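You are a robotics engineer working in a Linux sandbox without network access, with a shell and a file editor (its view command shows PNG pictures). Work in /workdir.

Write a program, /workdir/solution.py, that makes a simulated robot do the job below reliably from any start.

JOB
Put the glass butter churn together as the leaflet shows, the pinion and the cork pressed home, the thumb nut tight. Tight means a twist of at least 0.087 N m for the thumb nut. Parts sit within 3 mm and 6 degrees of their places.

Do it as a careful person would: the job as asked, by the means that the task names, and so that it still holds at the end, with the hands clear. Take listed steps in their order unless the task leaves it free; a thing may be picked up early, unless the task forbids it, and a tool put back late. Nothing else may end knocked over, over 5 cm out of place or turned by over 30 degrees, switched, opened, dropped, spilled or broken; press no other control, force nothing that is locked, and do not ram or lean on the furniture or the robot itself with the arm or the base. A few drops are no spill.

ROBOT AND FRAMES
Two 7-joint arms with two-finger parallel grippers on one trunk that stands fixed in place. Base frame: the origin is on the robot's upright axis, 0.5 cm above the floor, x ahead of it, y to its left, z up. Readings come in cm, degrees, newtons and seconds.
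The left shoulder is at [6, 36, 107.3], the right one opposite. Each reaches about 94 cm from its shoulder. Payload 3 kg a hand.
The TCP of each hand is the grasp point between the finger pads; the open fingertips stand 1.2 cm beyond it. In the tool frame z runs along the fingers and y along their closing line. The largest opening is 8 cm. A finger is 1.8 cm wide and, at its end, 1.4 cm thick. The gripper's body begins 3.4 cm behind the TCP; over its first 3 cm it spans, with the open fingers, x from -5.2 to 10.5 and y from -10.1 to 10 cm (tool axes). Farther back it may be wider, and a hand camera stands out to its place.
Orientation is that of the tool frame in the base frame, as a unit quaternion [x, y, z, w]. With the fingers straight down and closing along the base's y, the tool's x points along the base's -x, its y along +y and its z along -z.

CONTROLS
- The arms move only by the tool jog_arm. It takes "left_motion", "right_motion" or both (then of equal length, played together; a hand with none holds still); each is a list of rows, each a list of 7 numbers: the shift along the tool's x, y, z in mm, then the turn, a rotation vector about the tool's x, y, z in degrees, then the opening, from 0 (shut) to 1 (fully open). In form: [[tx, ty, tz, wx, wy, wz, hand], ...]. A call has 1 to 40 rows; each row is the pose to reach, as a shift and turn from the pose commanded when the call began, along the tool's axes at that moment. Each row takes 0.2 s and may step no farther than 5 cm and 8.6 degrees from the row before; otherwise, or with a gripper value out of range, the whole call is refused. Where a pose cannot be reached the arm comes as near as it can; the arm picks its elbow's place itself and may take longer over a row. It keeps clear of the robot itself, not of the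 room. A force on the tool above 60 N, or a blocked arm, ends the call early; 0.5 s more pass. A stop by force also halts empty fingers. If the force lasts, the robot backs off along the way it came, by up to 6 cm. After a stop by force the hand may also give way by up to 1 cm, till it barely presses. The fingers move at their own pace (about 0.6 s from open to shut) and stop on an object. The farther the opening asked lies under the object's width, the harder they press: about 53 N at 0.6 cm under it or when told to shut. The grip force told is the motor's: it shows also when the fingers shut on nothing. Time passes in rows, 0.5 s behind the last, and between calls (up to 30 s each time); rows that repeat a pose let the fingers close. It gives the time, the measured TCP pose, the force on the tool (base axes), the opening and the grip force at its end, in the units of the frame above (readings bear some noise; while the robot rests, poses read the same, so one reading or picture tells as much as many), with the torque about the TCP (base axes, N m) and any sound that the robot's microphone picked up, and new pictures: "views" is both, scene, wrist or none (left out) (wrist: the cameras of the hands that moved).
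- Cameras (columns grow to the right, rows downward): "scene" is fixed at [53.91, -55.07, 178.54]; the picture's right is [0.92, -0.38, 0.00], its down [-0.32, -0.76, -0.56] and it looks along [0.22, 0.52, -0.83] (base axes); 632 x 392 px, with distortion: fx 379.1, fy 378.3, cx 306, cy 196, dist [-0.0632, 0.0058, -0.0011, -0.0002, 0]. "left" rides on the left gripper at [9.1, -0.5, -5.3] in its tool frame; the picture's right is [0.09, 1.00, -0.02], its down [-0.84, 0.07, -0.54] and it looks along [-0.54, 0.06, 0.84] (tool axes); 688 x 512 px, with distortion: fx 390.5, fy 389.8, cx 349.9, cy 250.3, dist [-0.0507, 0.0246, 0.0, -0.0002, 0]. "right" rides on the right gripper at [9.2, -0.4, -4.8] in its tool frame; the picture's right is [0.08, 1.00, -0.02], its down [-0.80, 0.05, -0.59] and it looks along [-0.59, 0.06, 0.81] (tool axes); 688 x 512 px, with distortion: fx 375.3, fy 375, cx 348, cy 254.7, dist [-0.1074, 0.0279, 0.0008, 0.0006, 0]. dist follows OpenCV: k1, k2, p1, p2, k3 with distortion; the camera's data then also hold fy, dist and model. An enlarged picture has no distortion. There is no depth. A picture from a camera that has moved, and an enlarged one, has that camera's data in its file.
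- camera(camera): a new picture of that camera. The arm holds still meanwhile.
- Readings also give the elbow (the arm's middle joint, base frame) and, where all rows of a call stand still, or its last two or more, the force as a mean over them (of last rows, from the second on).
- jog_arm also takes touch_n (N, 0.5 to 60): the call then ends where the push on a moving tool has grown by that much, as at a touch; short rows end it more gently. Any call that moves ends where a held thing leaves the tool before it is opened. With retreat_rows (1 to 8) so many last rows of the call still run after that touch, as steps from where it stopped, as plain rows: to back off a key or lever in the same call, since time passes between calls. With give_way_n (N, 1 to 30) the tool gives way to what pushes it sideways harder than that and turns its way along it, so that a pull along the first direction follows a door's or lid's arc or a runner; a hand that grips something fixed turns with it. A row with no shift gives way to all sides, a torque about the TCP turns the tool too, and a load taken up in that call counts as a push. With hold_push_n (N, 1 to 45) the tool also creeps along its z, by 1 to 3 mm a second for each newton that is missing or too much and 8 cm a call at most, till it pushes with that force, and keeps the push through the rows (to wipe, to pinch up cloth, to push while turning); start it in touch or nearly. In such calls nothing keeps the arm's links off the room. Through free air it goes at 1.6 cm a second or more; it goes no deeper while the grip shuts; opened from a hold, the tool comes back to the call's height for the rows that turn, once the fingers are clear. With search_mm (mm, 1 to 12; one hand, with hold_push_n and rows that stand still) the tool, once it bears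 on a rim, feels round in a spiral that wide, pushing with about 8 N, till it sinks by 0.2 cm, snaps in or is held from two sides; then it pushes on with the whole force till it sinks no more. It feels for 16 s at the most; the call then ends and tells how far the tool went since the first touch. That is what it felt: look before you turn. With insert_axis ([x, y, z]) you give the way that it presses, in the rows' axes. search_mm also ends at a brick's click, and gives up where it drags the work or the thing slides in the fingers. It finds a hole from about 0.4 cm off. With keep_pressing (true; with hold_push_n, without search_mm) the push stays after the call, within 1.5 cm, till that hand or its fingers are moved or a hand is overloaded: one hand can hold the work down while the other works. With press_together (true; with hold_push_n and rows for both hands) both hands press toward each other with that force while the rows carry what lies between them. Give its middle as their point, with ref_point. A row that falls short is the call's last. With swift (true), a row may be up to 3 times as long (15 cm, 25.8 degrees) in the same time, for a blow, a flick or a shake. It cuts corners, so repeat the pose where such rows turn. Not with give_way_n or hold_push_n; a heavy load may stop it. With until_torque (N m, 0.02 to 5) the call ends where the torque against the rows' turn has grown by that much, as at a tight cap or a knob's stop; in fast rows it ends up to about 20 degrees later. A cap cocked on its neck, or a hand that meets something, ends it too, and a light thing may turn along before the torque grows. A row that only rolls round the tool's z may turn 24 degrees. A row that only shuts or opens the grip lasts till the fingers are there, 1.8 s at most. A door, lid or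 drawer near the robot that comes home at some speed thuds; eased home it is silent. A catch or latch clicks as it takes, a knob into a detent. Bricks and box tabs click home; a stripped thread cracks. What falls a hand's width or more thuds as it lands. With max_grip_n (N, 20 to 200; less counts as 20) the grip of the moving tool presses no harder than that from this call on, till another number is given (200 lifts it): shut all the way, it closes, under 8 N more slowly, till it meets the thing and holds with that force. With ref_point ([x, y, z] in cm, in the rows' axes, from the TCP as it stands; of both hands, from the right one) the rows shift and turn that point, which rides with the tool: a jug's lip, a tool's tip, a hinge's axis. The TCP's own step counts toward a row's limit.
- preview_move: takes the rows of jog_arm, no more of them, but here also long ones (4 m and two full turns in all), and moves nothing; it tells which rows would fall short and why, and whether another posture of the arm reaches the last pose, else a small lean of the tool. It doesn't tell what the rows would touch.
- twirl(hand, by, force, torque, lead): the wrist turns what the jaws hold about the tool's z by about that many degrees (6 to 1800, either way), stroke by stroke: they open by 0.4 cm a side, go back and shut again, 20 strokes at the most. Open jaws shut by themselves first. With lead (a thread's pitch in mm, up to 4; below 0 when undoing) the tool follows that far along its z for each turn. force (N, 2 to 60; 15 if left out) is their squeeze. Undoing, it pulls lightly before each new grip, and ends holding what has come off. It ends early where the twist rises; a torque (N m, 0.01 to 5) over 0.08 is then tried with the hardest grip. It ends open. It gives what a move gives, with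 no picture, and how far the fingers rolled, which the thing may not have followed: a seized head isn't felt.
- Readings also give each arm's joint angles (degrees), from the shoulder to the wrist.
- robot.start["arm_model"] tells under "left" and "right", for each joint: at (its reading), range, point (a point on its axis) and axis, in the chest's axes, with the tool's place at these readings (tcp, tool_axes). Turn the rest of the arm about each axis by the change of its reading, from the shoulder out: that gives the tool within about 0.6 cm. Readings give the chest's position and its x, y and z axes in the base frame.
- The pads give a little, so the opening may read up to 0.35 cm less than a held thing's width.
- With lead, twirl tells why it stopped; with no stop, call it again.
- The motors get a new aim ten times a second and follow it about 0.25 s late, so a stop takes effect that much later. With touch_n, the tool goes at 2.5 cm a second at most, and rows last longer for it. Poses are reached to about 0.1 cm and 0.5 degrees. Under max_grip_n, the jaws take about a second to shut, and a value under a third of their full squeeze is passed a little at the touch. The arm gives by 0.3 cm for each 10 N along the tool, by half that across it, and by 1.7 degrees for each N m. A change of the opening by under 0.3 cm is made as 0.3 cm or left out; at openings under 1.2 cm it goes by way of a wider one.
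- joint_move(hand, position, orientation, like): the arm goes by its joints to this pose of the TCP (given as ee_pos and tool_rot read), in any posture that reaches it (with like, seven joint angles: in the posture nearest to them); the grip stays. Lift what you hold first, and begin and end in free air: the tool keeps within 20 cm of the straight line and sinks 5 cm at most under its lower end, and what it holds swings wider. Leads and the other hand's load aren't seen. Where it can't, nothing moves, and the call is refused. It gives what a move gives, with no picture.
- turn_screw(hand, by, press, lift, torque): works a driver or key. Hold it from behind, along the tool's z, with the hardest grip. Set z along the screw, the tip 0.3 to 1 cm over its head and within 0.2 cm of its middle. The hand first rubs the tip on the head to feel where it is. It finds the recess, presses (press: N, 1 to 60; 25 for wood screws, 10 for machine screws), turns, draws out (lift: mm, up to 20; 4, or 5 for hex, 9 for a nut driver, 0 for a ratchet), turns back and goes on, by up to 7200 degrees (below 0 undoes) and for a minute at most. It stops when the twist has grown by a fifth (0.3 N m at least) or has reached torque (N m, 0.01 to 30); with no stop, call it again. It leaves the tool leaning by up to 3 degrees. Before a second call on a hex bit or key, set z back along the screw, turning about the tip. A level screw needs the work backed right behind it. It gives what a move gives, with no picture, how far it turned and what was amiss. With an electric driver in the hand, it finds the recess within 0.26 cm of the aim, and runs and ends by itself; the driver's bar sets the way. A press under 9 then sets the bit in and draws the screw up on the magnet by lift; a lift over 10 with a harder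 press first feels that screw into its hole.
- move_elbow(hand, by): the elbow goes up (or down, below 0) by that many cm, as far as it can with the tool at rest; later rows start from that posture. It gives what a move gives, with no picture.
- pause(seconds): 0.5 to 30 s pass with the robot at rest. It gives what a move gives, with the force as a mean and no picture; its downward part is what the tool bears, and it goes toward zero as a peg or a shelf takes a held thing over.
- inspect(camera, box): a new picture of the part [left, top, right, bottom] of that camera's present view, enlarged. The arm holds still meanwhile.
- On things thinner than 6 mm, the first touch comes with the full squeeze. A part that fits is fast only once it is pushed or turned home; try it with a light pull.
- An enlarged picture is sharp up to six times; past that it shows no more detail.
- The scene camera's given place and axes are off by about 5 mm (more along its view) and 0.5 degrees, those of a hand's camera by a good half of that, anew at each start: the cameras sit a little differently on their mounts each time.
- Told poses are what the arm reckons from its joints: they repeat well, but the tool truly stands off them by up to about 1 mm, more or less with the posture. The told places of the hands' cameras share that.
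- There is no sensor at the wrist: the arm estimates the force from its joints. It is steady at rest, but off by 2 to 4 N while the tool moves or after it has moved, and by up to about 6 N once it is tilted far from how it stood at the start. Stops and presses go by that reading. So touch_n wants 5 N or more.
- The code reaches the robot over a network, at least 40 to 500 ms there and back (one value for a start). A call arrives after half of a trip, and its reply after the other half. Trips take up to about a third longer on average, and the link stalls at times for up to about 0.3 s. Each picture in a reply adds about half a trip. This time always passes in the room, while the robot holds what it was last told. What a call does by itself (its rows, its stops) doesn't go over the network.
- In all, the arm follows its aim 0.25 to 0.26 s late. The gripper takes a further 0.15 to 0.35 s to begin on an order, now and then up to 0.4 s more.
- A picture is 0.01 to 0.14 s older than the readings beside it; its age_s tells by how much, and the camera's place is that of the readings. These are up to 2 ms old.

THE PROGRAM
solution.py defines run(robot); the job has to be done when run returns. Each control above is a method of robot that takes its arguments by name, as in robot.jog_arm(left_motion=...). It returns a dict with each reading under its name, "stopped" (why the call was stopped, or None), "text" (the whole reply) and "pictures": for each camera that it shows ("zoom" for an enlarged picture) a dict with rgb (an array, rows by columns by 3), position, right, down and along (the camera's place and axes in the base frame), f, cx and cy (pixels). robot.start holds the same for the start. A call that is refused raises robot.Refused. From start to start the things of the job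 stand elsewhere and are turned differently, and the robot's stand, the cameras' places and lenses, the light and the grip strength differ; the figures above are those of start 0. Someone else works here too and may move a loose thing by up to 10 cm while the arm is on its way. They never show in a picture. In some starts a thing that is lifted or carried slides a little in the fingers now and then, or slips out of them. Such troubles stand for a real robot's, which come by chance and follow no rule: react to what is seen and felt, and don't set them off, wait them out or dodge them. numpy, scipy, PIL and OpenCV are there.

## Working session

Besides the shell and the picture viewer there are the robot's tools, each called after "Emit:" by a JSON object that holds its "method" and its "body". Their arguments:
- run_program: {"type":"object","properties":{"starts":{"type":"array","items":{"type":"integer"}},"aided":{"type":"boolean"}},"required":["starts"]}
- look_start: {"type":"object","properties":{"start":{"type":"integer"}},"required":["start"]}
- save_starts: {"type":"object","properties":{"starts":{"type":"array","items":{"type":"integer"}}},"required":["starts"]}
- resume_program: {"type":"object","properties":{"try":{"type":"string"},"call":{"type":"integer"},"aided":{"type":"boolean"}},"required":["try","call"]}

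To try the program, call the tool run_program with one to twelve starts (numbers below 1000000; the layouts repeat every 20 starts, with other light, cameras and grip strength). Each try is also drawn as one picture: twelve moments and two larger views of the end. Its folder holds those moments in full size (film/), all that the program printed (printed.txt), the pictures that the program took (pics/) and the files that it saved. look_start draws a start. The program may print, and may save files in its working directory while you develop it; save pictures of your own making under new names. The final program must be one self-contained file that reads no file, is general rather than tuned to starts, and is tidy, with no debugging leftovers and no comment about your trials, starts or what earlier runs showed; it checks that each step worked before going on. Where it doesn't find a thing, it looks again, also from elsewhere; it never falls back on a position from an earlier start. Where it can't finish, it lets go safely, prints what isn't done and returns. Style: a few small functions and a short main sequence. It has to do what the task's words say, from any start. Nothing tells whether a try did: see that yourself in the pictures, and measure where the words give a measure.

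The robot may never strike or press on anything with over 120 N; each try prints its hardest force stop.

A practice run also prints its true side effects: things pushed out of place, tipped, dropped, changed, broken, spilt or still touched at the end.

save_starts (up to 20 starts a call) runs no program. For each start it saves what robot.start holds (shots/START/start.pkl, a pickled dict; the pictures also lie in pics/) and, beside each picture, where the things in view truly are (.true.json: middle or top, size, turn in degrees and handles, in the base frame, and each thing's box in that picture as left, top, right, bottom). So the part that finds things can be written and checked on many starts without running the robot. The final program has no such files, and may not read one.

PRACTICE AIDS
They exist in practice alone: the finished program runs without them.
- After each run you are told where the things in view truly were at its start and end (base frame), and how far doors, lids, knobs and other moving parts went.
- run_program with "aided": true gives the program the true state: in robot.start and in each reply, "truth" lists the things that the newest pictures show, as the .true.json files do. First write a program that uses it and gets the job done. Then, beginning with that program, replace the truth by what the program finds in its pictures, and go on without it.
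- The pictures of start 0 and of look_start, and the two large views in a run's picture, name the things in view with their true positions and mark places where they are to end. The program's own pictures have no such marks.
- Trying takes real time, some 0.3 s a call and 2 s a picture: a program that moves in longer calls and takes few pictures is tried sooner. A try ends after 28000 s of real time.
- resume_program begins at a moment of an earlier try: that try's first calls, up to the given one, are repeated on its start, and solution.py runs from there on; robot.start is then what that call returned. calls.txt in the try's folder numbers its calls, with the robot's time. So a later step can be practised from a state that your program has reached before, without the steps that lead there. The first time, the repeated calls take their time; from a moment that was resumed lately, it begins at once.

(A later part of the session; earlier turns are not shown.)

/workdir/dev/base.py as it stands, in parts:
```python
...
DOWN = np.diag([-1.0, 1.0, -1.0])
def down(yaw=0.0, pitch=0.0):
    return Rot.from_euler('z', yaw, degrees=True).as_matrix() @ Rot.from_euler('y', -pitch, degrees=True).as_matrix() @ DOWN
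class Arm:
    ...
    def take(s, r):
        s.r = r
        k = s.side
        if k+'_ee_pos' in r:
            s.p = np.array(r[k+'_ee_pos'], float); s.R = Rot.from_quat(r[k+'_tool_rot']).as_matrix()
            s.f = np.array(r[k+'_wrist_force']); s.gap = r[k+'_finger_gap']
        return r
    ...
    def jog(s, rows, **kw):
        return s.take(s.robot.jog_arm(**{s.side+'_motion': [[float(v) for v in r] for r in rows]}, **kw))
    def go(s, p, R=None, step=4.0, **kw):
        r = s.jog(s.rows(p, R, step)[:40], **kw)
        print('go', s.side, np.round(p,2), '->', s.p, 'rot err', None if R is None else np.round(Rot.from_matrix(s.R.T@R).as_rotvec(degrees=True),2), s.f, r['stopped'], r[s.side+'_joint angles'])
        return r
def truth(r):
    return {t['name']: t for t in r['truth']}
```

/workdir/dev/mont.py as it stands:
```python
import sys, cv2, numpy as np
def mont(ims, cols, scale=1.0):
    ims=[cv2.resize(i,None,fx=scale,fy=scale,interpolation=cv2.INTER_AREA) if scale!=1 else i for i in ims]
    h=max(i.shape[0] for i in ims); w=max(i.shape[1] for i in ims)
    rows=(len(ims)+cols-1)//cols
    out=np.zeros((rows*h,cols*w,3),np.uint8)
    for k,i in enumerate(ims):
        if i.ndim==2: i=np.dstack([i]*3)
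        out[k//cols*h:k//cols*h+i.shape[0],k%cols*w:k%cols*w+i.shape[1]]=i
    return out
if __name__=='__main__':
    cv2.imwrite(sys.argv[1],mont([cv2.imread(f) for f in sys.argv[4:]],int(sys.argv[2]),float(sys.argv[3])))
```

View /tmp/a.png

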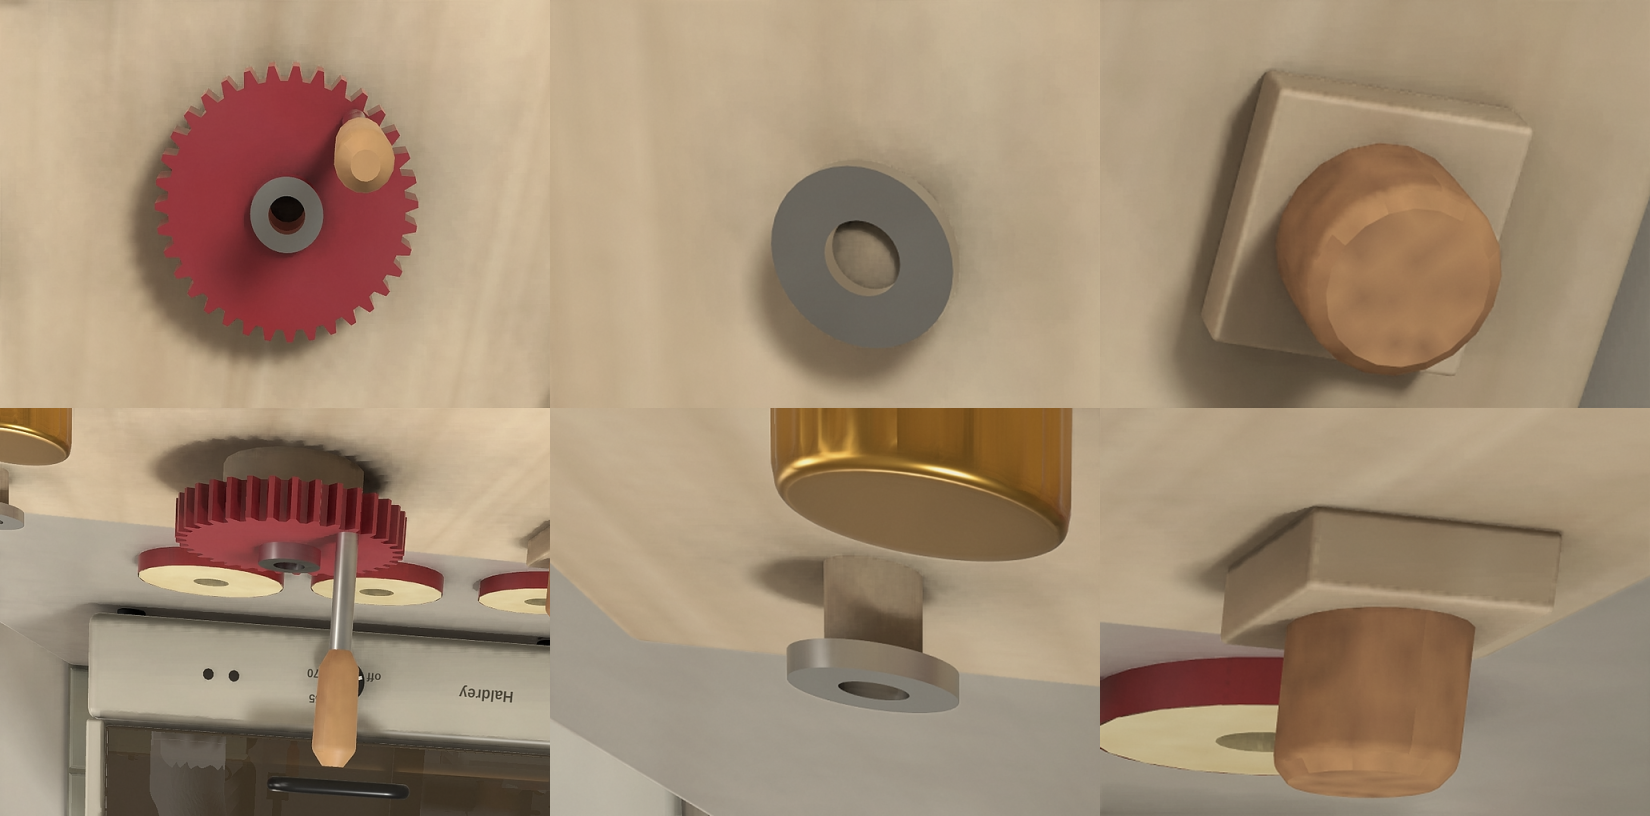

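View /tmp/b.png

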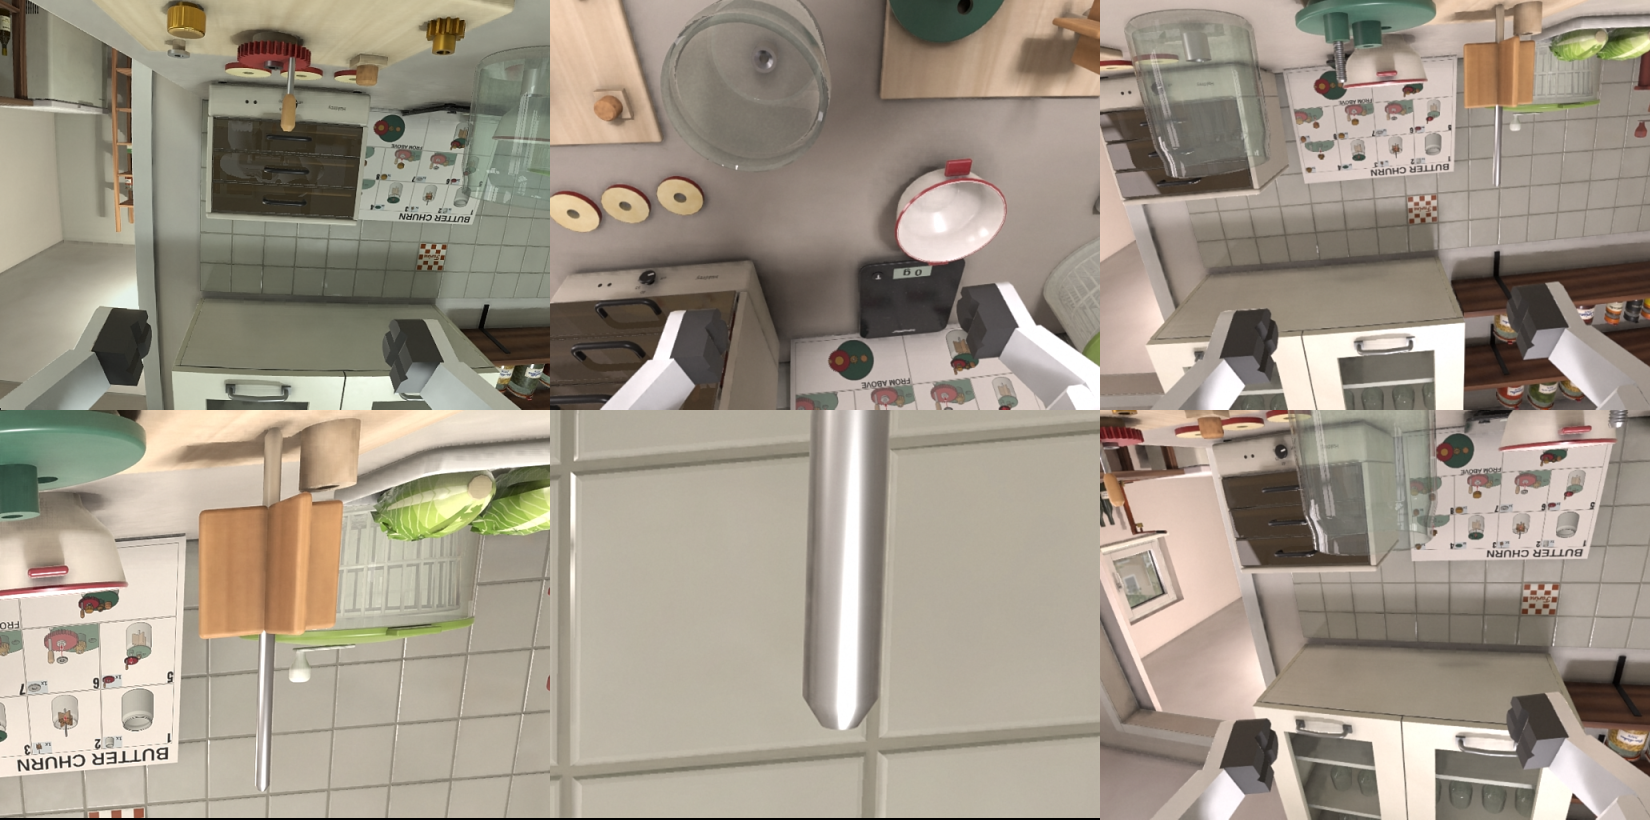

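```bash
cd /workdir; cat >> dev/base.py <<'EOF'
def lean(heading, pitch):
    return down(heading, pitch) @ np.diag([-1.0, -1.0, 1.0])
def proj(pic, P):
    d=np.array(P)-pic['position']
    x,y=d@pic['right']/(d@pic['along']), d@pic['down']/(d@pic['along'])
    k=pic.get('dist',[0]*5); r2=x*x+y*y; g=1+k[0]*r2+k[1]*r2*r2
    return np.array([pic['cx']+pic['f']*x*g, pic['cy']+pic['f']*y*g]), d@pic['along']
def zoom(robot, side, pic, P, half):
    (u,v),z=proj(pic,P); h=half*pic['f']/z
    H,W=pic['rgb'].shape[:2]
    box=np.clip([u-h*1.34,v-h,u+h*1.34,v+h],0,[W,H,W,H])
    try:
        return robot.inspect(camera=side, box=[int(b) for b in box])['pictures']['zoom']
    except robot.Refused as e: print(e, box)
EOF
cat dev/base.py > solution.py; cat >> solution.py <<'EOF'
import time,os
def run(robot):
    print(os.getcwd(), os.path.exists('/workdir/dev'))
    t0=time.time()
    L,R=Arm(robot,'left'),Arm(robot,'right')
    for A in (L,R):
        pic=robot.start['pictures'][A.side]
        for y in (-4.7,4.7): zoom(robot,A.side,pic,A.p+A.R@[0,y,0],2.2)
    print('t',time.time()-t0)
    L.go([50,12,125],down(0,0))
    R.go([50,-25,128],down(0,0))
    q=Rot.from_matrix(down(90,55)).as_quat()
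    r=R.take(robot.joint_move(hand='right',position=[50,-14,127],orientation=list(q)));print(r['text'])
    print('t',time.time()-t0)
    pic=robot.camera(camera='right')['pictures']['right']
    zoom(robot,'right',pic,L.p+[0,0,8],13); zoom(robot,'right',pic,L.p+[0,0,2],4.5)
    print(L.p,L.R)
    L.go([50,12,125],down(-90,0))
    zoom(robot,'right',pic,L.p+[0,0,8],13)
    L.opening=0.25; L.jog([[0,0,0,0,0,0,0.25]]*3)
    zoom(robot,'right',pic,L.p+[0,0,2],4.5)
    print(L.p,L.R,L.gap)
    r=L.jog([[0,0,0,0,0,0,0.0]]*3,views='wrist'); print(r['text'])
    zoom(robot,'left',r['pictures']['left'],L.p,2.5)
    print('t',time.time()-t0)
    R.take(robot.joint_move(hand='right',position=[65,-25,110],orientation=list(Rot.from_matrix(lean(10,35)).as_quat())));print(R.r['text'])
    L.take(robot.joint_move(hand='left',position=[65,20,115],orientation=list(Rot.from_matrix(lean(-15,35)).as_quat())));print(L.r['text'])
    print('t',time.time()-t0)
    for p in ([70,-22,105],[73,0,108],[73,0,106],[73.1,0,106],[73.1,0.05,106]):
        for i in range(3): R.go(p,lean(20,35))
    print('t',time.time()-t0)
    for i in range(4):
        R.jog([[0,0,0,0,0,0,1]]); print(R.p,R.f, R.r['time'])
    for i in range(6):
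        R.jog([[0,0.3,0,0,0,0,1]]); print(R.p,R.f, R.r['time'])
    R.go([68,-22,108],lean(10,35),views='both')
    print('t',time.time()-t0)
EOF
```

```text
(no output)
```

Emit:
{"method": "run_program", "body": {"starts": [4]}}

```text
start 4: the program ran to its end; ended at 42 s after 44 calls; force stops 0; side effects: none; picture: runs/004_start4/film.png
truly, at the start (base frame, cm): butter churn jar middle [73.7, 1.4, 91.0], turned -18.0 degrees; churn paddle middle [72.2, 28.7, 93.7], turned 87.0 degrees; churn lid middle [68.4, 17.1, 88.4], turned -150.0 degrees; crank wheel middle [73.2, -22.8, 89.7], turned 145.0 degrees; steel washer middle [75.3, -31.2, 86.7], turned -5.0 degrees; cork bung middle [76.7, -13.9, 86.8], turned 43.0 degrees; brass pinion middle [66.3, -12.2, 86.4], turned 133.0 degrees; thumb nut middle [67.5, -28.6, 86.4], turned -39.0 degrees; churn gear board middle [71.5, -22.7, 85.5], turned -95.0 degrees; churn lid board middle [70.5, 24.6, 86.2], turned -93.0 degrees; apple ring middle [90.0, -26.0, 84.9], turned 0.0 degrees
truly, at the end (base frame, cm): butter churn jar middle [73.7, 1.4, 91.0], turned -18.0 degrees; churn paddle middle [72.2, 28.7, 93.7], turned 87.0 degrees; churn lid middle [68.4, 17.1, 88.4], turned -150.0 degrees; crank wheel middle [73.2, -22.8, 89.7], turned 145.0 degrees; steel washer middle [75.3, -31.2, 86.7], turned -5.0 degrees; cork bung middle [76.7, -13.9, 86.8], turned 43.0 degrees; brass pinion middle [66.3, -12.2, 86.4], turned 133.0 degrees; thumb nut middle [67.5, -28.6, 86.4], turned -39.0 degrees; churn gear board middle [71.5, -22.7, 85.5], turned -95.0 degrees; churn lid board middle [70.5, 24.6, 86.2], turned -93.0 degrees; apple ring middle [89.6, -19.0, 84.9], turned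 0.0 degrees; apple ring middle [90.0, -26.0, 84.9], turned 0.0 degrees; apple ring middle [89.1, -11.9, 84.8], turned 0.0 degrees; fruit dryer heat dial middle [99.9, -19.4, 87.9], turned to 0.0 degrees (shut 0.0, open 210.0); breakfast bowl middle [91.8, 19.1, 87.8], turned 0.0 degrees; fruit dryer top tray middle [108.2, -19.4, 102.8], slid to 0.0 (shut 0.0, open 16.1)
truly, parts that move: fruit dryer heat dial turns from 0 (shut) to 210 (open) degrees: 0 at the start, 0 to 0 on the way, 0 at the end; fruit dryer top tray slides from 0 (shut) to 161 (open) mm: 0 at the start, 0 to 0 on the way, 0 at the end; larder cupboard drawer slides from 0 (shut) to 564 (open) mm: 0 at the start, 0 to 0 on the way, 0 at the end
ne [159.5, -40.4, -118.3, 93.6, -63.3, 40.6, -135.5]
go right [ 73   0 108] -> [ 7.3020e+01 -4.0000e-02  1.0802e+02] rot err [-0.6  -0.07  0.1 ] [-0.4 -1.6 -1.7] None [159.0, -40.5, -118.0, 93.8, -62.9, 40.4, -135.6]
go right [ 73   0 106] -> [7.2980e+01 4.0000e-02 1.0603e+02] rot err [ 0.2  -0.09 -0.12] [ 0.4 -1.7 -1.6] None [158.6, -43.4, -116.8, 94.2, -68.5, 41.2, -132.2]
go right [ 73   0 106] -> [ 7.3000e+01 -7.0000e-02  1.0594e+02] rot err [ 0.17 -0.08 -0.02] [-0.3 -1.6 -1. ] None [158.5, -43.5, -116.8, 94.3, -68.5, 41.1, -132.2]
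go right [ 73   0 106] -> [7.2950e+01 5.0000e-02 1.0605e+02] rot err [ 0.2  -0.09 -0.12] [-1.4 -1.7 -1.2] None [158.6, -43.4, -116.8, 94.2, -68.5, 41.2, -132.2]
go right [ 73.1   0.  106. ] -> [7.3130e+01 4.0000e-02 1.0599e+02] rot err [-0.29  0.34  0.06] [-2.5 -0.5 -1.4] None [158.5, -44.0, -116.5, 93.8, -67.9, 41.4, -133.2]
go right [ 73.1   0.  106. ] -> [ 7.3130e+01 -1.0000e-02  1.0602e+02] rot err [-0.27  0.23  0.06] [-1.8 -1.4 -0.7] None [158.4, -43.9, -116.5, 93.8, -68.0, 41.4, -133.2]
go right [ 73.1   0.  106. ] -> [7.3110e+01 1.0000e-02 1.0603e+02] rot err [ 0.45 -0.26 -0.04] [-1.5 -1.6 -0.6] None [158.7, -43.5, -117.0, 94.0, -68.8, 41.1, -131.9]
go right [7.31e+01 5.00e-02 1.06e+02] -> [7.311e+01 1.000e-02 1.060e+02] rot err [-0.12  0.1   0.01] [-1.5 -1.8 -0.1] None [158.5, -43.8, -116.6, 93.9, -68.3, 41.3, -132.8]
go right [7.31e+01 5.00e-02 1.06e+02] -> [7.3090e+01 4.0000e-02 1.0603e+02] rot err [-0.1  -0.01  0.02] [-1.9 -1.8 -0.7] None [158.6, -43.8, -116.6, 93.9, -68.3, 41.3, -132.7]
go right [7.31e+01 5.00e-02 1.06e+02] -> [7.3080e+01 4.0000e-02 1.0591e+02] rot err [-0.1  -0.01  0.02] [-1.5 -1.5 -0.6] None [158.6, -43.8, -116.7, 93.9, -68.4, 41.2, -132.6]
t 32.26441979408264
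[7.3080e+01 3.0000e-02 1.0592e+02] [-1.5 -1.6 -0.7] 33.2
[7.3080e+01 3.0000e-02 1.0592e+02] [-1.4 -1.5 -0.7] 34.0
[7.3080e+01 3.0000e-02 1.0592e+02] [-1.5 -1.4 -0.6] 34.8
[7.3080e+01 3.0000e-02 1.0592e+02] [-1.5 -1.5 -0.5] 35.5
[7.3080e+01 3.0000e-02 1.0592e+02] [-1.6 -1.5 -0.7] 36.3
[7.3080e+01 3.0000e-02 1.0592e+02] [-1.7 -1.5 -0.5] 37.1
[ 7.3140e+01 -5.0000e-02  1.0591e+02] [-1.  -1.3 -0.9] 37.9
[ 7.313e+01 -5.000e-02  1.059e+02] [-1.1 -1.3 -0.7] 38.7
[ 7.3140e+01 -5.0000e-02  1.0591e+02] [-1.1 -1.3 -0.8] 39.5
[ 7.3140e+01 -5.0000e-02  1.0591e+02] [-1.1 -1.3 -0.9] 40.2
go right [ 68 -22 108] -> [ 67.89 -22.03 107.99] rot err [ 0.15 -0.15  0.03] [-1.3 -0.4 -0.2] None [110.9, -27.4, -95.2, 122.6, -60.3, 29.1, -135.9]
t 40.83266305923462
```

```bash
cd /workdir; d=$(ls -d runs/* | tail -1); ls $d/pics/*.png | xargs -n1 basename | tr '\n' ' '; grep -v "^left_[etwfg]\|^right_[etwfg]\|^chest" $d/printed.txt | cut -c1-220
```

```text
000_left.png 000_right.png 000_scene.png 001_zoom.png 002_zoom.png 003_zoom.png 004_zoom.png 009_right.png 010_zoom.png 011_zoom.png 013_zoom.png 016_zoom.png 017_left.png 018_zoom.png 050_right.png 050_scene.png /workdir/runs/004_start4 True
t 2.583608388900757
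go left [ 50  12 125] -> [ 50.02  11.98 124.99] rot err [0.11 0.11 0.11] [ 1.6  1.  -1.1] None [15.0, -10.5, 12.2, 103.8, 2.1, 86.4, 26.9]
go right [ 50 -25 128] -> [ 49.93 -25.08 127.92] rot err [-0.11  0.    0.  ] [ 0.7 -0.7  0.2] None [7.2, -17.9, 5.6, 107.1, 1.6, 90.7, 12.5]
time: 6.2
left_joint angles: [15.0, -10.6, 12.1, 103.9, 2.2, 86.4, 26.8]
right_joint angles: [76.1, -39.9, -50.1, 127.3, 22.5, 54.5, -73.3]
t 6.816827297210693
[ 50.02  11.98 124.99] [[-0.999996   -0.00200199  0.00199799]
 [-0.00199799  0.999996    0.00200199]
 [-0.00200199  0.00199799 -0.999996  ]]
go left [ 50  12 125] -> [ 49.99  11.99 125.03] rot err [-0.16 -0.   -0.08] [-0.5  0.3  0.2] None [21.3, -10.3, 6.5, 103.7, 1.2, 86.6, -62.4]
[ 50.01  12.01 125.01] [[-2.82884300e-03  9.99991998e-01 -2.82884300e-03]
 [ 9.99995999e-01  2.82884300e-03 -4.00119236e-06]
 [ 4.00119236e-06 -2.82884300e-03 -9.99995999e-01]] 1.99
time: 13.6
left_mean force: [-0.67, 0.13, 0.16]
left_joint angles: [21.3, -10.3, 6.5, 103.7, 1.2, 86.6, -62.3]
right_mean force: [0.54, -0.89, 0.37]
right_joint angles: [76.1, -39.8, -50.2, 127.2, 22.6, 54.7, -73.2]
left joints allow a turn about the tool's z of: [150.0, -180.0]
t 17.388217210769653
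time: 16.3
left_joint angles: [21.3, -10.3, 6.5, 103.7, 1.2, 86.6, -62.3]
right_joint angles: [92.5, -24.5, -80.4, 129.0, -51.9, 27.1, -143.6]
time: 19.3
left_joint angles: [90.7, -20.2, -72.3, 124.7, -38.6, 30.4, -153.3]
right_joint angles: [92.4, -24.5, -80.3, 129.0, -51.8, 27.2, -143.5]
t 21.641515254974365
go right [ 70 -22 105] -> [ 69.95 -22.02 105.1 ] rot err [0.19 0.3  0.09] [ 0.  -0.5 -0.9] None [119.6, -31.3, -105.5, 119.9, -56.4, 24.3, -150.6]
go right [ 70 -22 105] -> [ 70.05 -21.98 104.97] rot err [ 0.22 -0.44  0.02] [-0.1 -0.8 -0.3] None [120.0, -31.2, -106.2, 120.0, -57.2, 23.2, -149.8]
go right [ 70 -22 105] -> [ 69.96 -22.06 104.93] rot err [-0.17  0.21 -0.26] [-0.4 -1.6  0. ] None [119.5, -31.7, -105.5, 120.0, -56.4, 24.1, -150.5]
go right [ 73   0 108] -> [7.3040e+01 1.0000e-02 1.0807e+02] rot err [ 0.33  0.07 -0.22] [-1.  -2.  -1.4] None [159.8, -40.2, -118.5, 93.4, -63.2, 41.1, -135.0]
go right [ 73   0 108] -> [7.3010e+01 6.0000e-02 1.0795e+02] rot err [-0.05 -0.12  0.29] [-1.3 -1.6 -0.9] None [159.5, -40.4, -118.3, 93.6, -63.3, 40.6, -135.5]
go right [ 73   0 108] -> [ 7.3020e+01 -4.0000e-02  1.0802e+02] rot err [-0.6  -0.07  0.1 ] [-0.4 -1.6 -1.7] None [159.0, -40.5, -118.0, 93.8, -62.9, 40.4, -135.6]
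go right [ 73   0 106] -> [7.2980e+01 4.0000e-02 1.0603e+02] rot err [ 0.2  -0.09 -0.12] [ 0.4 -1.7 -1.6] None [158.6, -43.4, -116.8, 94.2, -68.5, 41.2, -132.2]
go right [ 73   0 106] -> [ 7.3000e+01 -7.0000e-02  1.0594e+02] rot err [ 0.17 -0.08 -0.02] [-0.3 -1.6 -1. ] None [158.5, -43.5, -116.8, 94.3, -68.5, 41.1, -132.2]
go right [ 73   0 106] -> [7.2950e+01 5.0000e-02 1.0605e+02] rot err [ 0.2  -0.09 -0.12] [-1.4 -1.7 -1.2] None [158.6, -43.4, -116.8, 94.2, -68.5, 41.2, -132.2]
go right [ 73.1   0.  106. ] -> [7.3130e+01 4.0000e-02 1.0599e+02] rot err [-0.29  0.34  0.06] [-2.5 -0.5 -1.4] None [158.5, -44.0, -116.5, 93.8, -67.9, 41.4, -133.2]
go right [ 73.1   0.  106. ] -> [ 7.3130e+01 -1.0000e-02  1.0602e+02] rot err [-0.27  0.23  0.06] [-1.8 -1.4 -0.7] None [158.4, -43.9, -116.5, 93.8, -68.0, 41.4, -133.2]
go right [ 73.1   0.  106. ] -> [7.3110e+01 1.0000e-02 1.0603e+02] rot err [ 0.45 -0.26 -0.04] [-1.5 -1.6 -0.6] None [158.7, -43.5, -117.0, 94.0, -68.8, 41.1, -131.9]
go right [7.31e+01 5.00e-02 1.06e+02] -> [7.311e+01 1.000e-02 1.060e+02] rot err [-0.12  0.1   0.01] [-1.5 -1.8 -0.1] None [158.5, -43.8, -116.6, 93.9, -68.3, 41.3, -132.8]
go right [7.31e+01 5.00e-02 1.06e+02] -> [7.3090e+01 4.0000e-02 1.0603e+02] rot err [-0.1  -0.01  0.02] [-1.9 -1.8 -0.7] None [158.6, -43.8, -116.6, 93.9, -68.3, 41.3, -132.7]
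go right [7.31e+01 5.00e-02 1.06e+02] -> [7.3080e+01 4.0000e-02 1.0591e+02] rot err [-0.1  -0.01  0.02] [-1.5 -1.5 -0.6] None [158.6, -43.8, -116.7, 93.9, -68.4, 41.2, -132.6]
t 32.26441979408264
[7.3080e+01 3.0000e-02 1.0592e+02] [-1.5 -1.6 -0.7] 33.2
[7.3080e+01 3.0000e-02 1.0592e+02] [-1.4 -1.5 -0.7] 34.0
[7.3080e+01 3.0000e-02 1.0592e+02] [-1.5 -1.4 -0.6] 34.8
[7.3080e+01 3.0000e-02 1.0592e+02] [-1.5 -1.5 -0.5] 35.5
[7.3080e+01 3.0000e-02 1.0592e+02] [-1.6 -1.5 -0.7] 36.3
[7.3080e+01 3.0000e-02 1.0592e+02] [-1.7 -1.5 -0.5] 37.1
[ 7.3140e+01 -5.0000e-02  1.0591e+02] [-1.  -1.3 -0.9] 37.9
[ 7.313e+01 -5.000e-02  1.059e+02] [-1.1 -1.3 -0.7] 38.7
[ 7.3140e+01 -5.0000e-02  1.0591e+02] [-1.1 -1.3 -0.8] 39.5
[ 7.3140e+01 -5.0000e-02  1.0591e+02] [-1.1 -1.3 -0.9] 40.2
go right [ 68 -22 108] -> [ 67.89 -22.03 107.99] rot err [ 0.15 -0.15  0.03] [-1.3 -0.4 -0.2] None [110.9, -27.4, -95.2, 122.6, -60.3, 29.1, -135.9]
t 40.83266305923462
```

```bash
cd /workdir/runs/004_start4/pics; python3 ../../../dev/mont.py /tmp/a.png 3 0.8 010_zoom.png 011_zoom.png 013_zoom.png 016_zoom.png 001_zoom.png 002_zoom.png 018_zoom.png 050_right.png 050_scene.png
```

```text
(no output)
```

View /tmp/a.png

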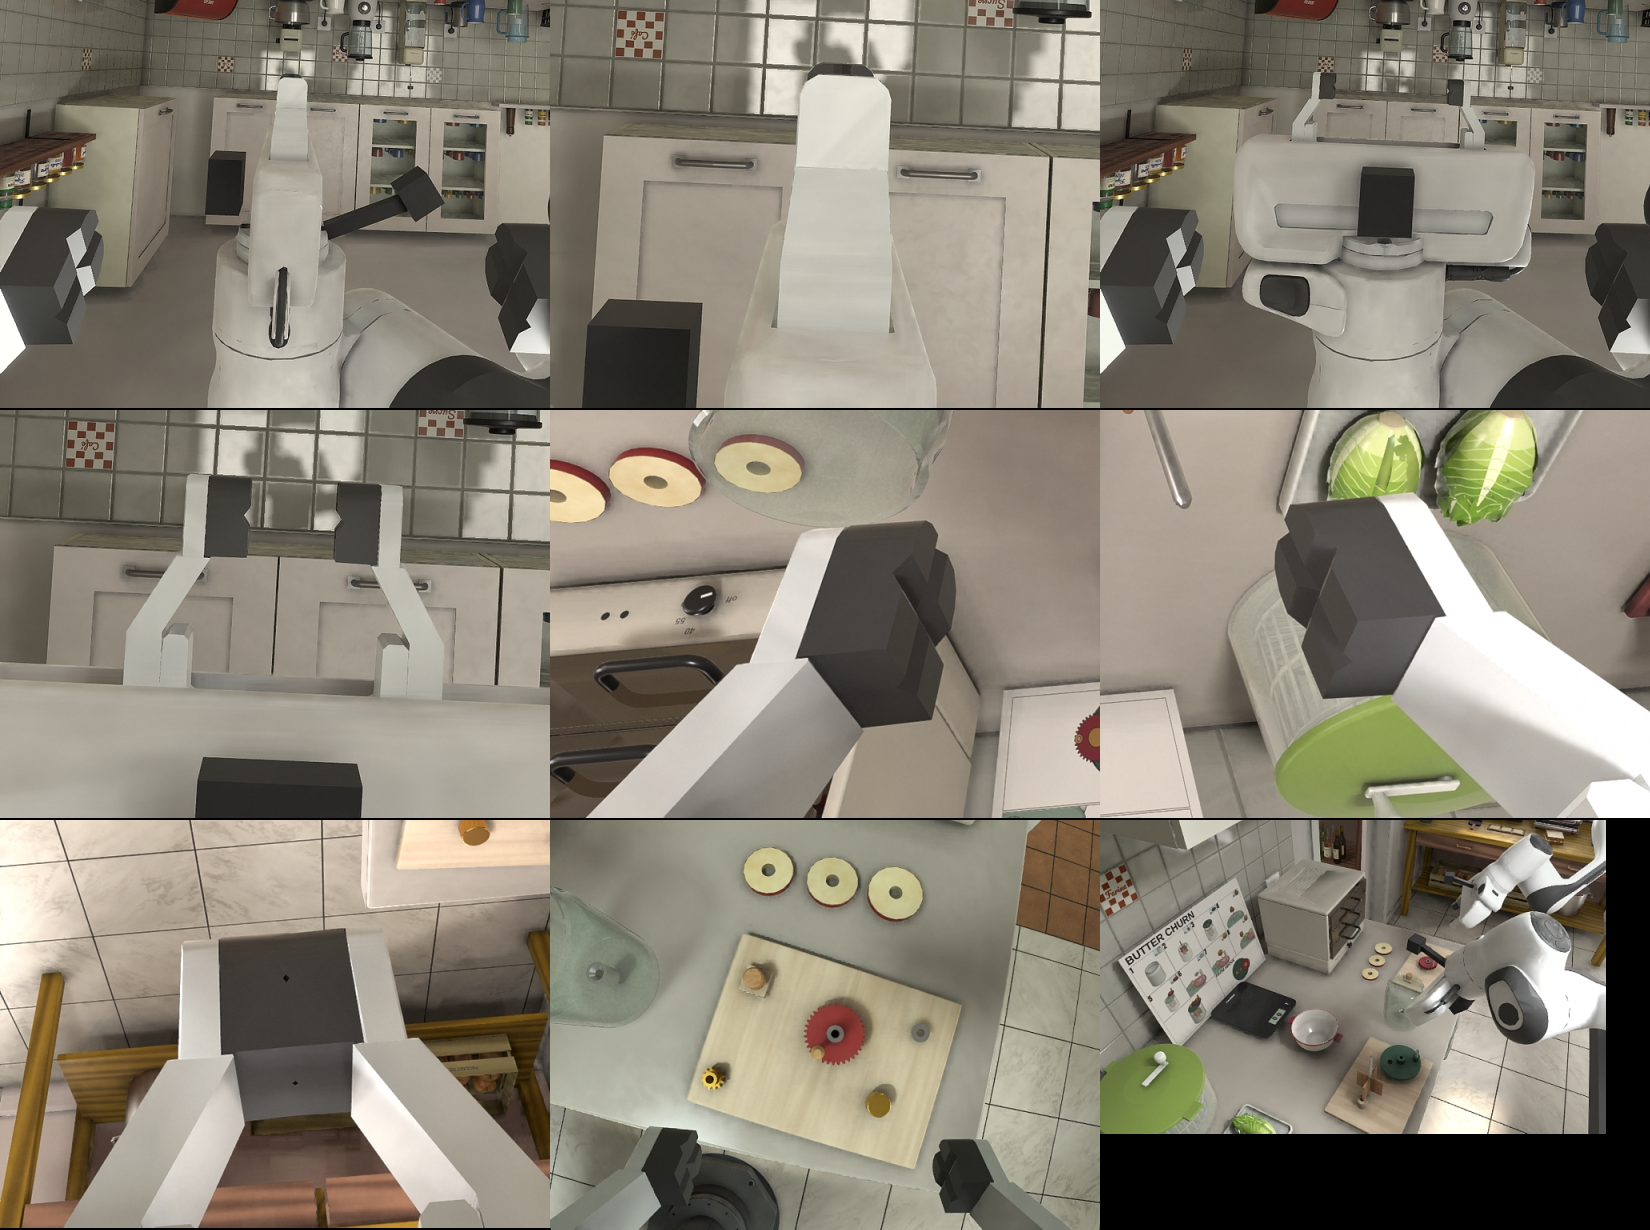

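```bash
cd /workdir; python3 - <<'EOF'
import json,numpy as np
A={}
for s in range(20):
    T={}
    for c in ['scene','left','right']:
        for t in json.load(open(f'shots/{s}/pics/000_{c}.true.json'))['things']: T[t['name']]=t
    b=T.get('churn lid board') or T['churn gear board']
    sx=b['size'][0]/27; sz=T['churn paddle']['size'][2]/16.4
    z0=T['butter churn jar']['foot_top_z'][0]
    for n,t in T.items():
        A.setdefault(n,[]).append([t['size'][0]/sx,t['size'][1]/sx,t['size'][2]/sz,(t['foot_top_z'][0]-z0)/sz,(t['foot_top_z'][1]-z0)/sz])
    print(s,round(sx,3),round(sz,3),T['churn lid']['yaw'],T['crank wheel']['yaw'],end=' | ')
print()
for n,a in A.items(): print(n,np.mean(a,0).round(2),np.std(a,0).round(2))
EOF
sed -i "s/^        print('go'.*/        if r['stopped'] or np.linalg.norm(s.p-p)>0.3: print('go', s.side, np.round(p,2), '->', s.p, r['stopped'])/" dev/base.py
sed -i "2a np.set_printoptions(suppress=True, precision=3, linewidth=200)" dev/base.py
cat dev/base.py > solution.py; cat >> solution.py <<'EOF'
def run(robot):
    T=truth(robot.start)
    L,R=Arm(robot,'left'),Arm(robot,'right')
    D=[]
    c=lambda n:np.array(T[n]['centre'])
    def keep(A,tag,pic):
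        if pic is not None: D.append(dict(side=A.side,tag=tag,p=A.p,R=A.R,gap=A.gap,pic=pic))
    def fingers(A,pic):
        for y in (-1,1): keep(A,'finger',zoom(robot,A.side,pic,A.p+A.R@[0,y*(A.gap/2+.7),0],2.0))
    def look(A,P,dist,head,pitch,items=(),joint=False):
        pic=robot.start['pictures'][A.side]
        cam=DOWN.T@(pic['position']-np.array(robot.start[A.side+'_ee_pos']))
        Rm=lean(head,pitch); ray=DOWN.T@pic['along']
        p=np.array(P)-Rm@(cam+ray*dist)
        if joint: A.take(robot.joint_move(hand=A.side,position=list(p),orientation=list(Rot.from_matrix(Rm).as_quat())))
        pic=A.go(p,Rm,views='wrist')['pictures'][A.side]
        keep(A,'wide',pic)
        for n,h in items: keep(A,n,zoom(robot,A.side,pic,c(n),h))
        return pic
    def side(A,P,dist,head,pitch,items):
        pic=robot.start['pictures'][A.side]
        cam=DOWN.T@(pic['position']-np.array(robot.start[A.side+'_ee_pos']))
        Rm=down(head,pitch); ray=DOWN.T@(pic['along']-0.25*pic['down']); 
        p=np.array(P)-Rm@(cam+ray*dist)
        pic=A.go(p,Rm,views='wrist')['pictures'][A.side]
        keep(A,'wide',pic)
        for n,h,dz in items: keep(A,'side '+n,zoom(robot,A.side,pic,c(n)+[0,0,dz],h))
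    for A in (L,R):
        pic=robot.start['pictures'][A.side]; keep(A,'wide',pic); fingers(A,pic)
    side(R,c('crank wheel'),27,0,45,[('crank wheel',4.5,0),('steel washer',2,0),('cork bung',2,0),('brass pinion',2,0),('thumb nut',2,0)])
    R.go(R.p+[0,0,12],down(0,0))
    side(L,c('churn lid'),24,0,45,[('churn lid',5,0),('churn paddle',9,0),('butter churn jar',9,0)])
    side(L,c('butter churn jar'),27,-25,50,[('butter churn jar',8.5,0),('butter churn jar',3,-5)])
    L.go(L.p+[0,12,10],down(0,0))
    parts=[('crank wheel',4.5),('steel washer',2),('cork bung',2),('brass pinion',2),('thumb nut',2)]
    pic=look(R,c('crank wheel'),32,10,35,parts,joint=True); fingers(R,pic)
    look(R,c('crank wheel'),28,-20,20)
    look(R,c('crank wheel'),28,30,50)
    look(R,c('crank wheel')+[0,-8,0],26,10,35,parts)
    look(R,c('crank wheel')+[-8,0,0],26,10,35)
    R.opening=0.4; R.jog([[0,0,0,0,0,0,0.4]]*3)
    pic=look(R,c('crank wheel')+[-3,-5,0],32,10,35); fingers(R,pic)
    parts=[('churn lid',7),('churn paddle',8)]
    pic=look(L,c('churn lid'),38,-15,35,parts,joint=True); fingers(L,pic)
    look(L,c('churn lid'),36,10,20,parts)
    look(L,c('churn lid'),36,-30,50,parts)
    look(L,c('churn lid')+[0,8,0],34,-15,35)
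    L.opening=0.4; L.jog([[0,0,0,0,0,0,0.4]]*3)
    pic=look(L,c('butter churn jar'),24,-25,35,[('butter churn jar',9),('butter churn jar',2)]); fingers(L,pic)
    look(L,c('butter churn jar')+[-4,0,0],24,-25,35,[('butter churn jar',9)])
    pickle.dump(dict(D=D,T=T,start={k:v for k,v in robot.start.items() if k!='pictures'}),open('data.pkl','wb'))
EOF
```

```text
0 0.9 0.878 137.0 147.0 | 1 1.022 1.067 177.0 142.0 | 2 1.137 1.122 -3.0 153.0 | 3 0.867 0.988 144.0 164.0 | 4 0.911 0.994 -150.0 145.0 | 5 1.115 1.079 -1.0 153.0 | 6 0.93 0.896 50.0 165.0 | 7 0.937 1.0 20.0 150.0 | 8 1.093 0.957 -114.0 146.0 | 9 0.87 0.982 -139.0 153.0 | 10 0.952 1.018 -83.0 107.0 | 11 1.007 1.073 7.0 158.0 | 12 1.007 0.982 -4.0 47.0 | 13 0.941 0.902 -34.0 143.0 | 14 0.933 0.915 -167.0 144.0 | 15 1.107 1.079 61.0 153.0 | 16 0.974 1.073 -146.0 159.0 | 17 0.978 1.085 -130.0 145.0 | 18 0.881 0.927 -25.0 143.0 | 19 1.059 1.012 64.0 150.0 | 
butter churn jar [11.61 11.61 13.16  0.   13.16] [0.03 0.03 0.04 0.   0.03]
churn paddle [ 7.2  7.2 16.4  1.  17.4] [0.04 0.04 0.   0.02 0.04]
churn lid [11.41 11.41  5.79  1.    6.78] [0.03 0.03 0.03 0.02 0.04]
crank wheel [6.33 6.1  6.47 2.02 8.51] [0.02 0.03 0.03 0.03 0.04]
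steel washer [2.1  2.1  0.3  2.01 2.32] [0.03 0.03 0.02 0.05 0.04]
cork bung [2.2  2.2  2.23 1.2  3.43] [0.03 0.03 0.02 0.03 0.03]
brass pinion [2.   2.   1.82 1.   2.84] [0.03 0.03 0.03 0.02 0.03]
thumb nut [2.6  2.6  1.72 1.   2.74] [0.03 0.03 0.03 0.02 0.03]
churn lid board [27.   20.    3.44  0.    3.43] [0.   0.04 0.02 0.   0.03]
churn gear board [27.   20.01  2.03  0.    2.02] [0.   0.04 0.03 0.   0.03]
apple ring [6.27 5.96 0.69 0.   0.69] [0.45 0.42 0.03 0.   0.03]
breakfast bowl [17.13 12.94  7.32  0.    7.3 ] [1.22 0.91 0.56 0.   0.55]
lettuce heart [11.34  6.13  4.64 -0.65  5.72] [0. 0. 0. 0. 0.]
```

Emit:
{"method": "run_program", "body": {"starts": [4,8,9], "aided": true}}

```text
start 4: the program ran to its end; ended at 51 s after 62 calls; force stops 0; side effects: none; picture: runs/005_start4/film.png
truly, at the start (base frame, cm): butter churn jar middle [73.7, 1.4, 91.0], turned -18.0 degrees; churn paddle middle [72.2, 28.7, 93.7], turned 87.0 degrees; churn lid middle [68.4, 17.1, 88.4], turned -150.0 degrees; crank wheel middle [73.2, -22.8, 89.7], turned 145.0 degrees; steel washer middle [75.3, -31.2, 86.7], turned -5.0 degrees; cork bung middle [76.7, -13.9, 86.8], turned 43.0 degrees; brass pinion middle [66.3, -12.2, 86.4], turned 133.0 degrees; thumb nut middle [67.5, -28.6, 86.4], turned -39.0 degrees; churn gear board middle [71.5, -22.7, 85.5], turned -95.0 degrees; churn lid board middle [70.5, 24.6, 86.2], turned -93.0 degrees; apple ring middle [90.0, -26.0, 84.9], turned 0.0 degrees
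truly, at the end (base frame, cm): butter churn jar middle [73.7, 1.4, 91.0], turned -18.0 degrees; churn paddle middle [72.2, 28.7, 93.7], turned 87.0 degrees; churn lid middle [68.4, 17.1, 88.4], turned -150.0 degrees; crank wheel middle [73.2, -22.8, 89.7], turned 145.0 degrees; steel washer middle [75.3, -31.2, 86.7], turned -5.0 degrees; cork bung middle [76.7, -13.9, 86.8], turned 43.0 degrees; brass pinion middle [66.3, -12.2, 86.4], turned 133.0 degrees; thumb nut middle [67.5, -28.6, 86.4], turned -39.0 degrees; churn gear board middle [71.5, -22.7, 85.5], turned -95.0 degrees; churn lid board middle [70.5, 24.6, 86.2], turned -93.0 degrees; apple ring middle [89.1, -11.9, 84.8], turned 0.0 degrees; breakfast bowl middle [91.8, 19.1, 87.8], turned 0.0 degrees; apple ring middle [89.6, -19.0, 84.9], turned 0.0 degrees; apple ring middle [90.0, -26.0, 84.9], turned 0.0 degrees; larder cupboard drawer middle [88.2, -11.1, 72.1], slid to 0.0 (shut 0.0, open 56.4); fruit dryer heat dial middle [99.9, -19.4, 87.9], turned to 0.0 degrees (shut 0.0, open 210.0)
truly, parts that move: fruit dryer heat dial turns from 0 (shut) to 210 (open) degrees: 0 at the start, 0 to 0 on the way, 0 at the end; fruit dryer top tray slides from 0 (shut) to 161 (open) mm: 0 at the start, 0 to 0 on the way, 0 at the end; fruit dryer middle tray slides from 0 (shut) to 161 (open) mm: 0 at the start, 0 to 0 on the way, 0 at the end; kitchen scale tare button slides from 0 (shut) to 2 (open) mm: -0 at the start, -0 to -0 on the way, -0 at the end; larder cupboard drawer slides from 0 (shut) to 564 (open) mm: 0 at the start, 0 to 0 on the way, 0 at the end

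start 8: the program ran to its end; ended at 78 s after 62 calls; force stops 0; side effects: none; picture: runs/005_start8/film.png
truly, at the start (base frame, cm): butter churn jar middle [75.7, -1.8, 97.9], turned 17.0 degrees; churn paddle middle [69.6, 40.9, 100.4], turned -165.0 degrees; churn lid middle [65.0, 23.2, 95.3], turned -114.0 degrees; crank wheel middle [71.6, -24.2, 96.7], turned 146.0 degrees; steel washer middle [74.3, -34.3, 93.7], turned -4.0 degrees; cork bung middle [75.8, -13.6, 93.8], turned 146.0 degrees; brass pinion middle [65.1, -16.3, 93.4], turned 22.0 degrees; thumb nut middle [64.6, -30.4, 93.4], turned 25.0 degrees; churn gear board middle [69.6, -24.1, 92.6], turned -94.0 degrees; churn lid board middle [68.6, 30.8, 93.3], turned -93.0 degrees; apple ring middle [87.1, -28.4, 91.9], turned 177.0 degrees; apple ring middle [87.0, -20.7, 92.0], turned -3.0 degrees; breakfast bowl middle [91.6, 20.7, 95.3], turned -3.0 degrees; apple ring middle [86.9, -13.0, 91.9], turned -3.0 degrees
truly, at the end (base frame, cm): butter churn jar middle [75.7, -1.8, 97.9], turned 17.0 degrees; churn paddle middle [69.6, 40.9, 100.4], turned -165.0 degrees; churn lid middle [65.0, 23.2, 95.3], turned -114.0 degrees; crank wheel middle [71.6, -24.2, 96.7], turned 146.0 degrees; steel washer middle [74.3, -34.3, 93.7], turned -4.0 degrees; cork bung middle [75.8, -13.6, 93.8], turned 146.0 degrees; brass pinion middle [65.1, -16.3, 93.4], turned 22.0 degrees; thumb nut middle [64.6, -30.4, 93.4], turned 25.0 degrees; churn gear board middle [69.6, -24.1, 92.6], turned -94.0 degrees; apple ring middle [86.9, -13.0, 91.9], turned -3.0 degrees; apple ring middle [87.0, -20.7, 92.0], turned -3.0 degrees; churn lid board middle [68.6, 30.8, 93.3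], turned -93.0 degrees; breakfast bowl middle [91.6, 20.7, 95.3], turned -3.0 degrees; apple ring middle [87.1, -28.4, 91.9], turned 177.0 degrees
truly, parts that move: fruit dryer heat dial turns from 0 (shut) to 210 (open) degrees: 0 at the start, 0 to 0 on the way, 0 at the end; fruit dryer top tray slides from 0 (shut) to 171 (open) mm: 0 at the start, 0 to 0 on the way, 0 at the end; fruit dryer middle tray slides from 0 (shut) to 171 (open) mm: 0 at the start, 0 to 0 on the way, 0 at the end; kitchen scale tare button slides from 0 (shut) to 2 (open) mm: -0 at the start, -0 to -0 on the way, -0 at the end

start 9: the program ran to its end; ended at 47 s after 62 calls; force stops 0; side effects: none; picture: runs/005_start9/film.png
truly, at the start (base frame, cm): butter churn jar middle [68.0, 8.9, 90.4], turned 125.0 degrees; churn paddle middle [69.1, 41.1, 93.0], turned -65.0 degrees; churn lid middle [68.0, 27.9, 87.7], turned -139.0 degrees; crank wheel middle [74.0, -14.1, 89.1], turned 153.0 degrees; steel washer middle [77.2, -21.8, 86.0], turned 3.0 degrees; cork bung middle [76.2, -5.3, 86.2], turned 3.0 degrees; brass pinion middle [68.5, -5.7, 85.8], turned -40.0 degrees; thumb nut middle [67.8, -24.5, 85.7], turned 16.0 degrees; churn gear board middle [72.4, -14.3, 84.9], turned -87.0 degrees; churn lid board middle [68.0, 34.5, 85.6], turned -85.0 degrees; apple ring middle [88.8, -19.4, 84.2], turned -177.0 degrees; apple ring middle [88.0, -12.4, 84.2], turned -177.0 degrees; apple ring middle [87.3, -5.4, 84.2], turned -177.0 degrees
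truly, at the end (base frame, cm): butter churn jar middle [68.0, 8.9, 90.4], turned 125.0 degrees; churn paddle middle [69.1, 41.1, 93.0], turned -65.0 degrees; churn lid middle [68.0, 27.9, 87.7], turned -139.0 degrees; crank wheel middle [74.0, -14.1, 89.1], turned 153.0 degrees; steel washer middle [77.2, -21.8, 86.0], turned 3.0 degrees; cork bung middle [76.2, -5.3, 86.2], turned 3.0 degrees; brass pinion middle [68.5, -5.7, 85.8], turned -40.0 degrees; thumb nut middle [67.8, -24.5, 85.7], turned 16.0 degrees; churn gear board middle [72.4, -14.3, 84.9], turned -87.0 degrees; churn lid board middle [68.0, 34.5, 85.6], turned -85.0 degrees; apple ring middle [88.8, -19.4, 84.2], turned -177.0 degrees; apple ring middle [88.0, -12.4, 84.2], turned -177.0 degrees; apple ring middle [87.3, -5.4, 84.2], turned -177.0 degrees; breakfast bowl middle [88.7, 25.8, 87.2], turned 3.0 degrees; fruit dryer heat dial middle [98.3, -12.4, 87.2], turned to 0.0 degrees (shut 0.0, open 210.0); fruit dryer top tray middle [106.7, -12.0, 101.9], slid to 0.0 (shut 0.0, open 16.2)
truly, parts that move: larder cupboard drawer slides from 0 (shut) to 565 (open) mm: 0 at the start, 0 to 0 on the way, 0 at the end; fruit dryer heat dial turns from 0 (shut) to 210 (open) degrees: 0 at the start, 0 to 0 on the way, 0 at the end; fruit dryer top tray slides from 0 (shut) to 162 (open) mm: 0 at the start, 0 to 0 on the way, 0 at the end; fruit dryer middle tray slides from 0 (shut) to 162 (open) mm: 0 at the start, 0 to 0 on the way, 0 at the end
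```

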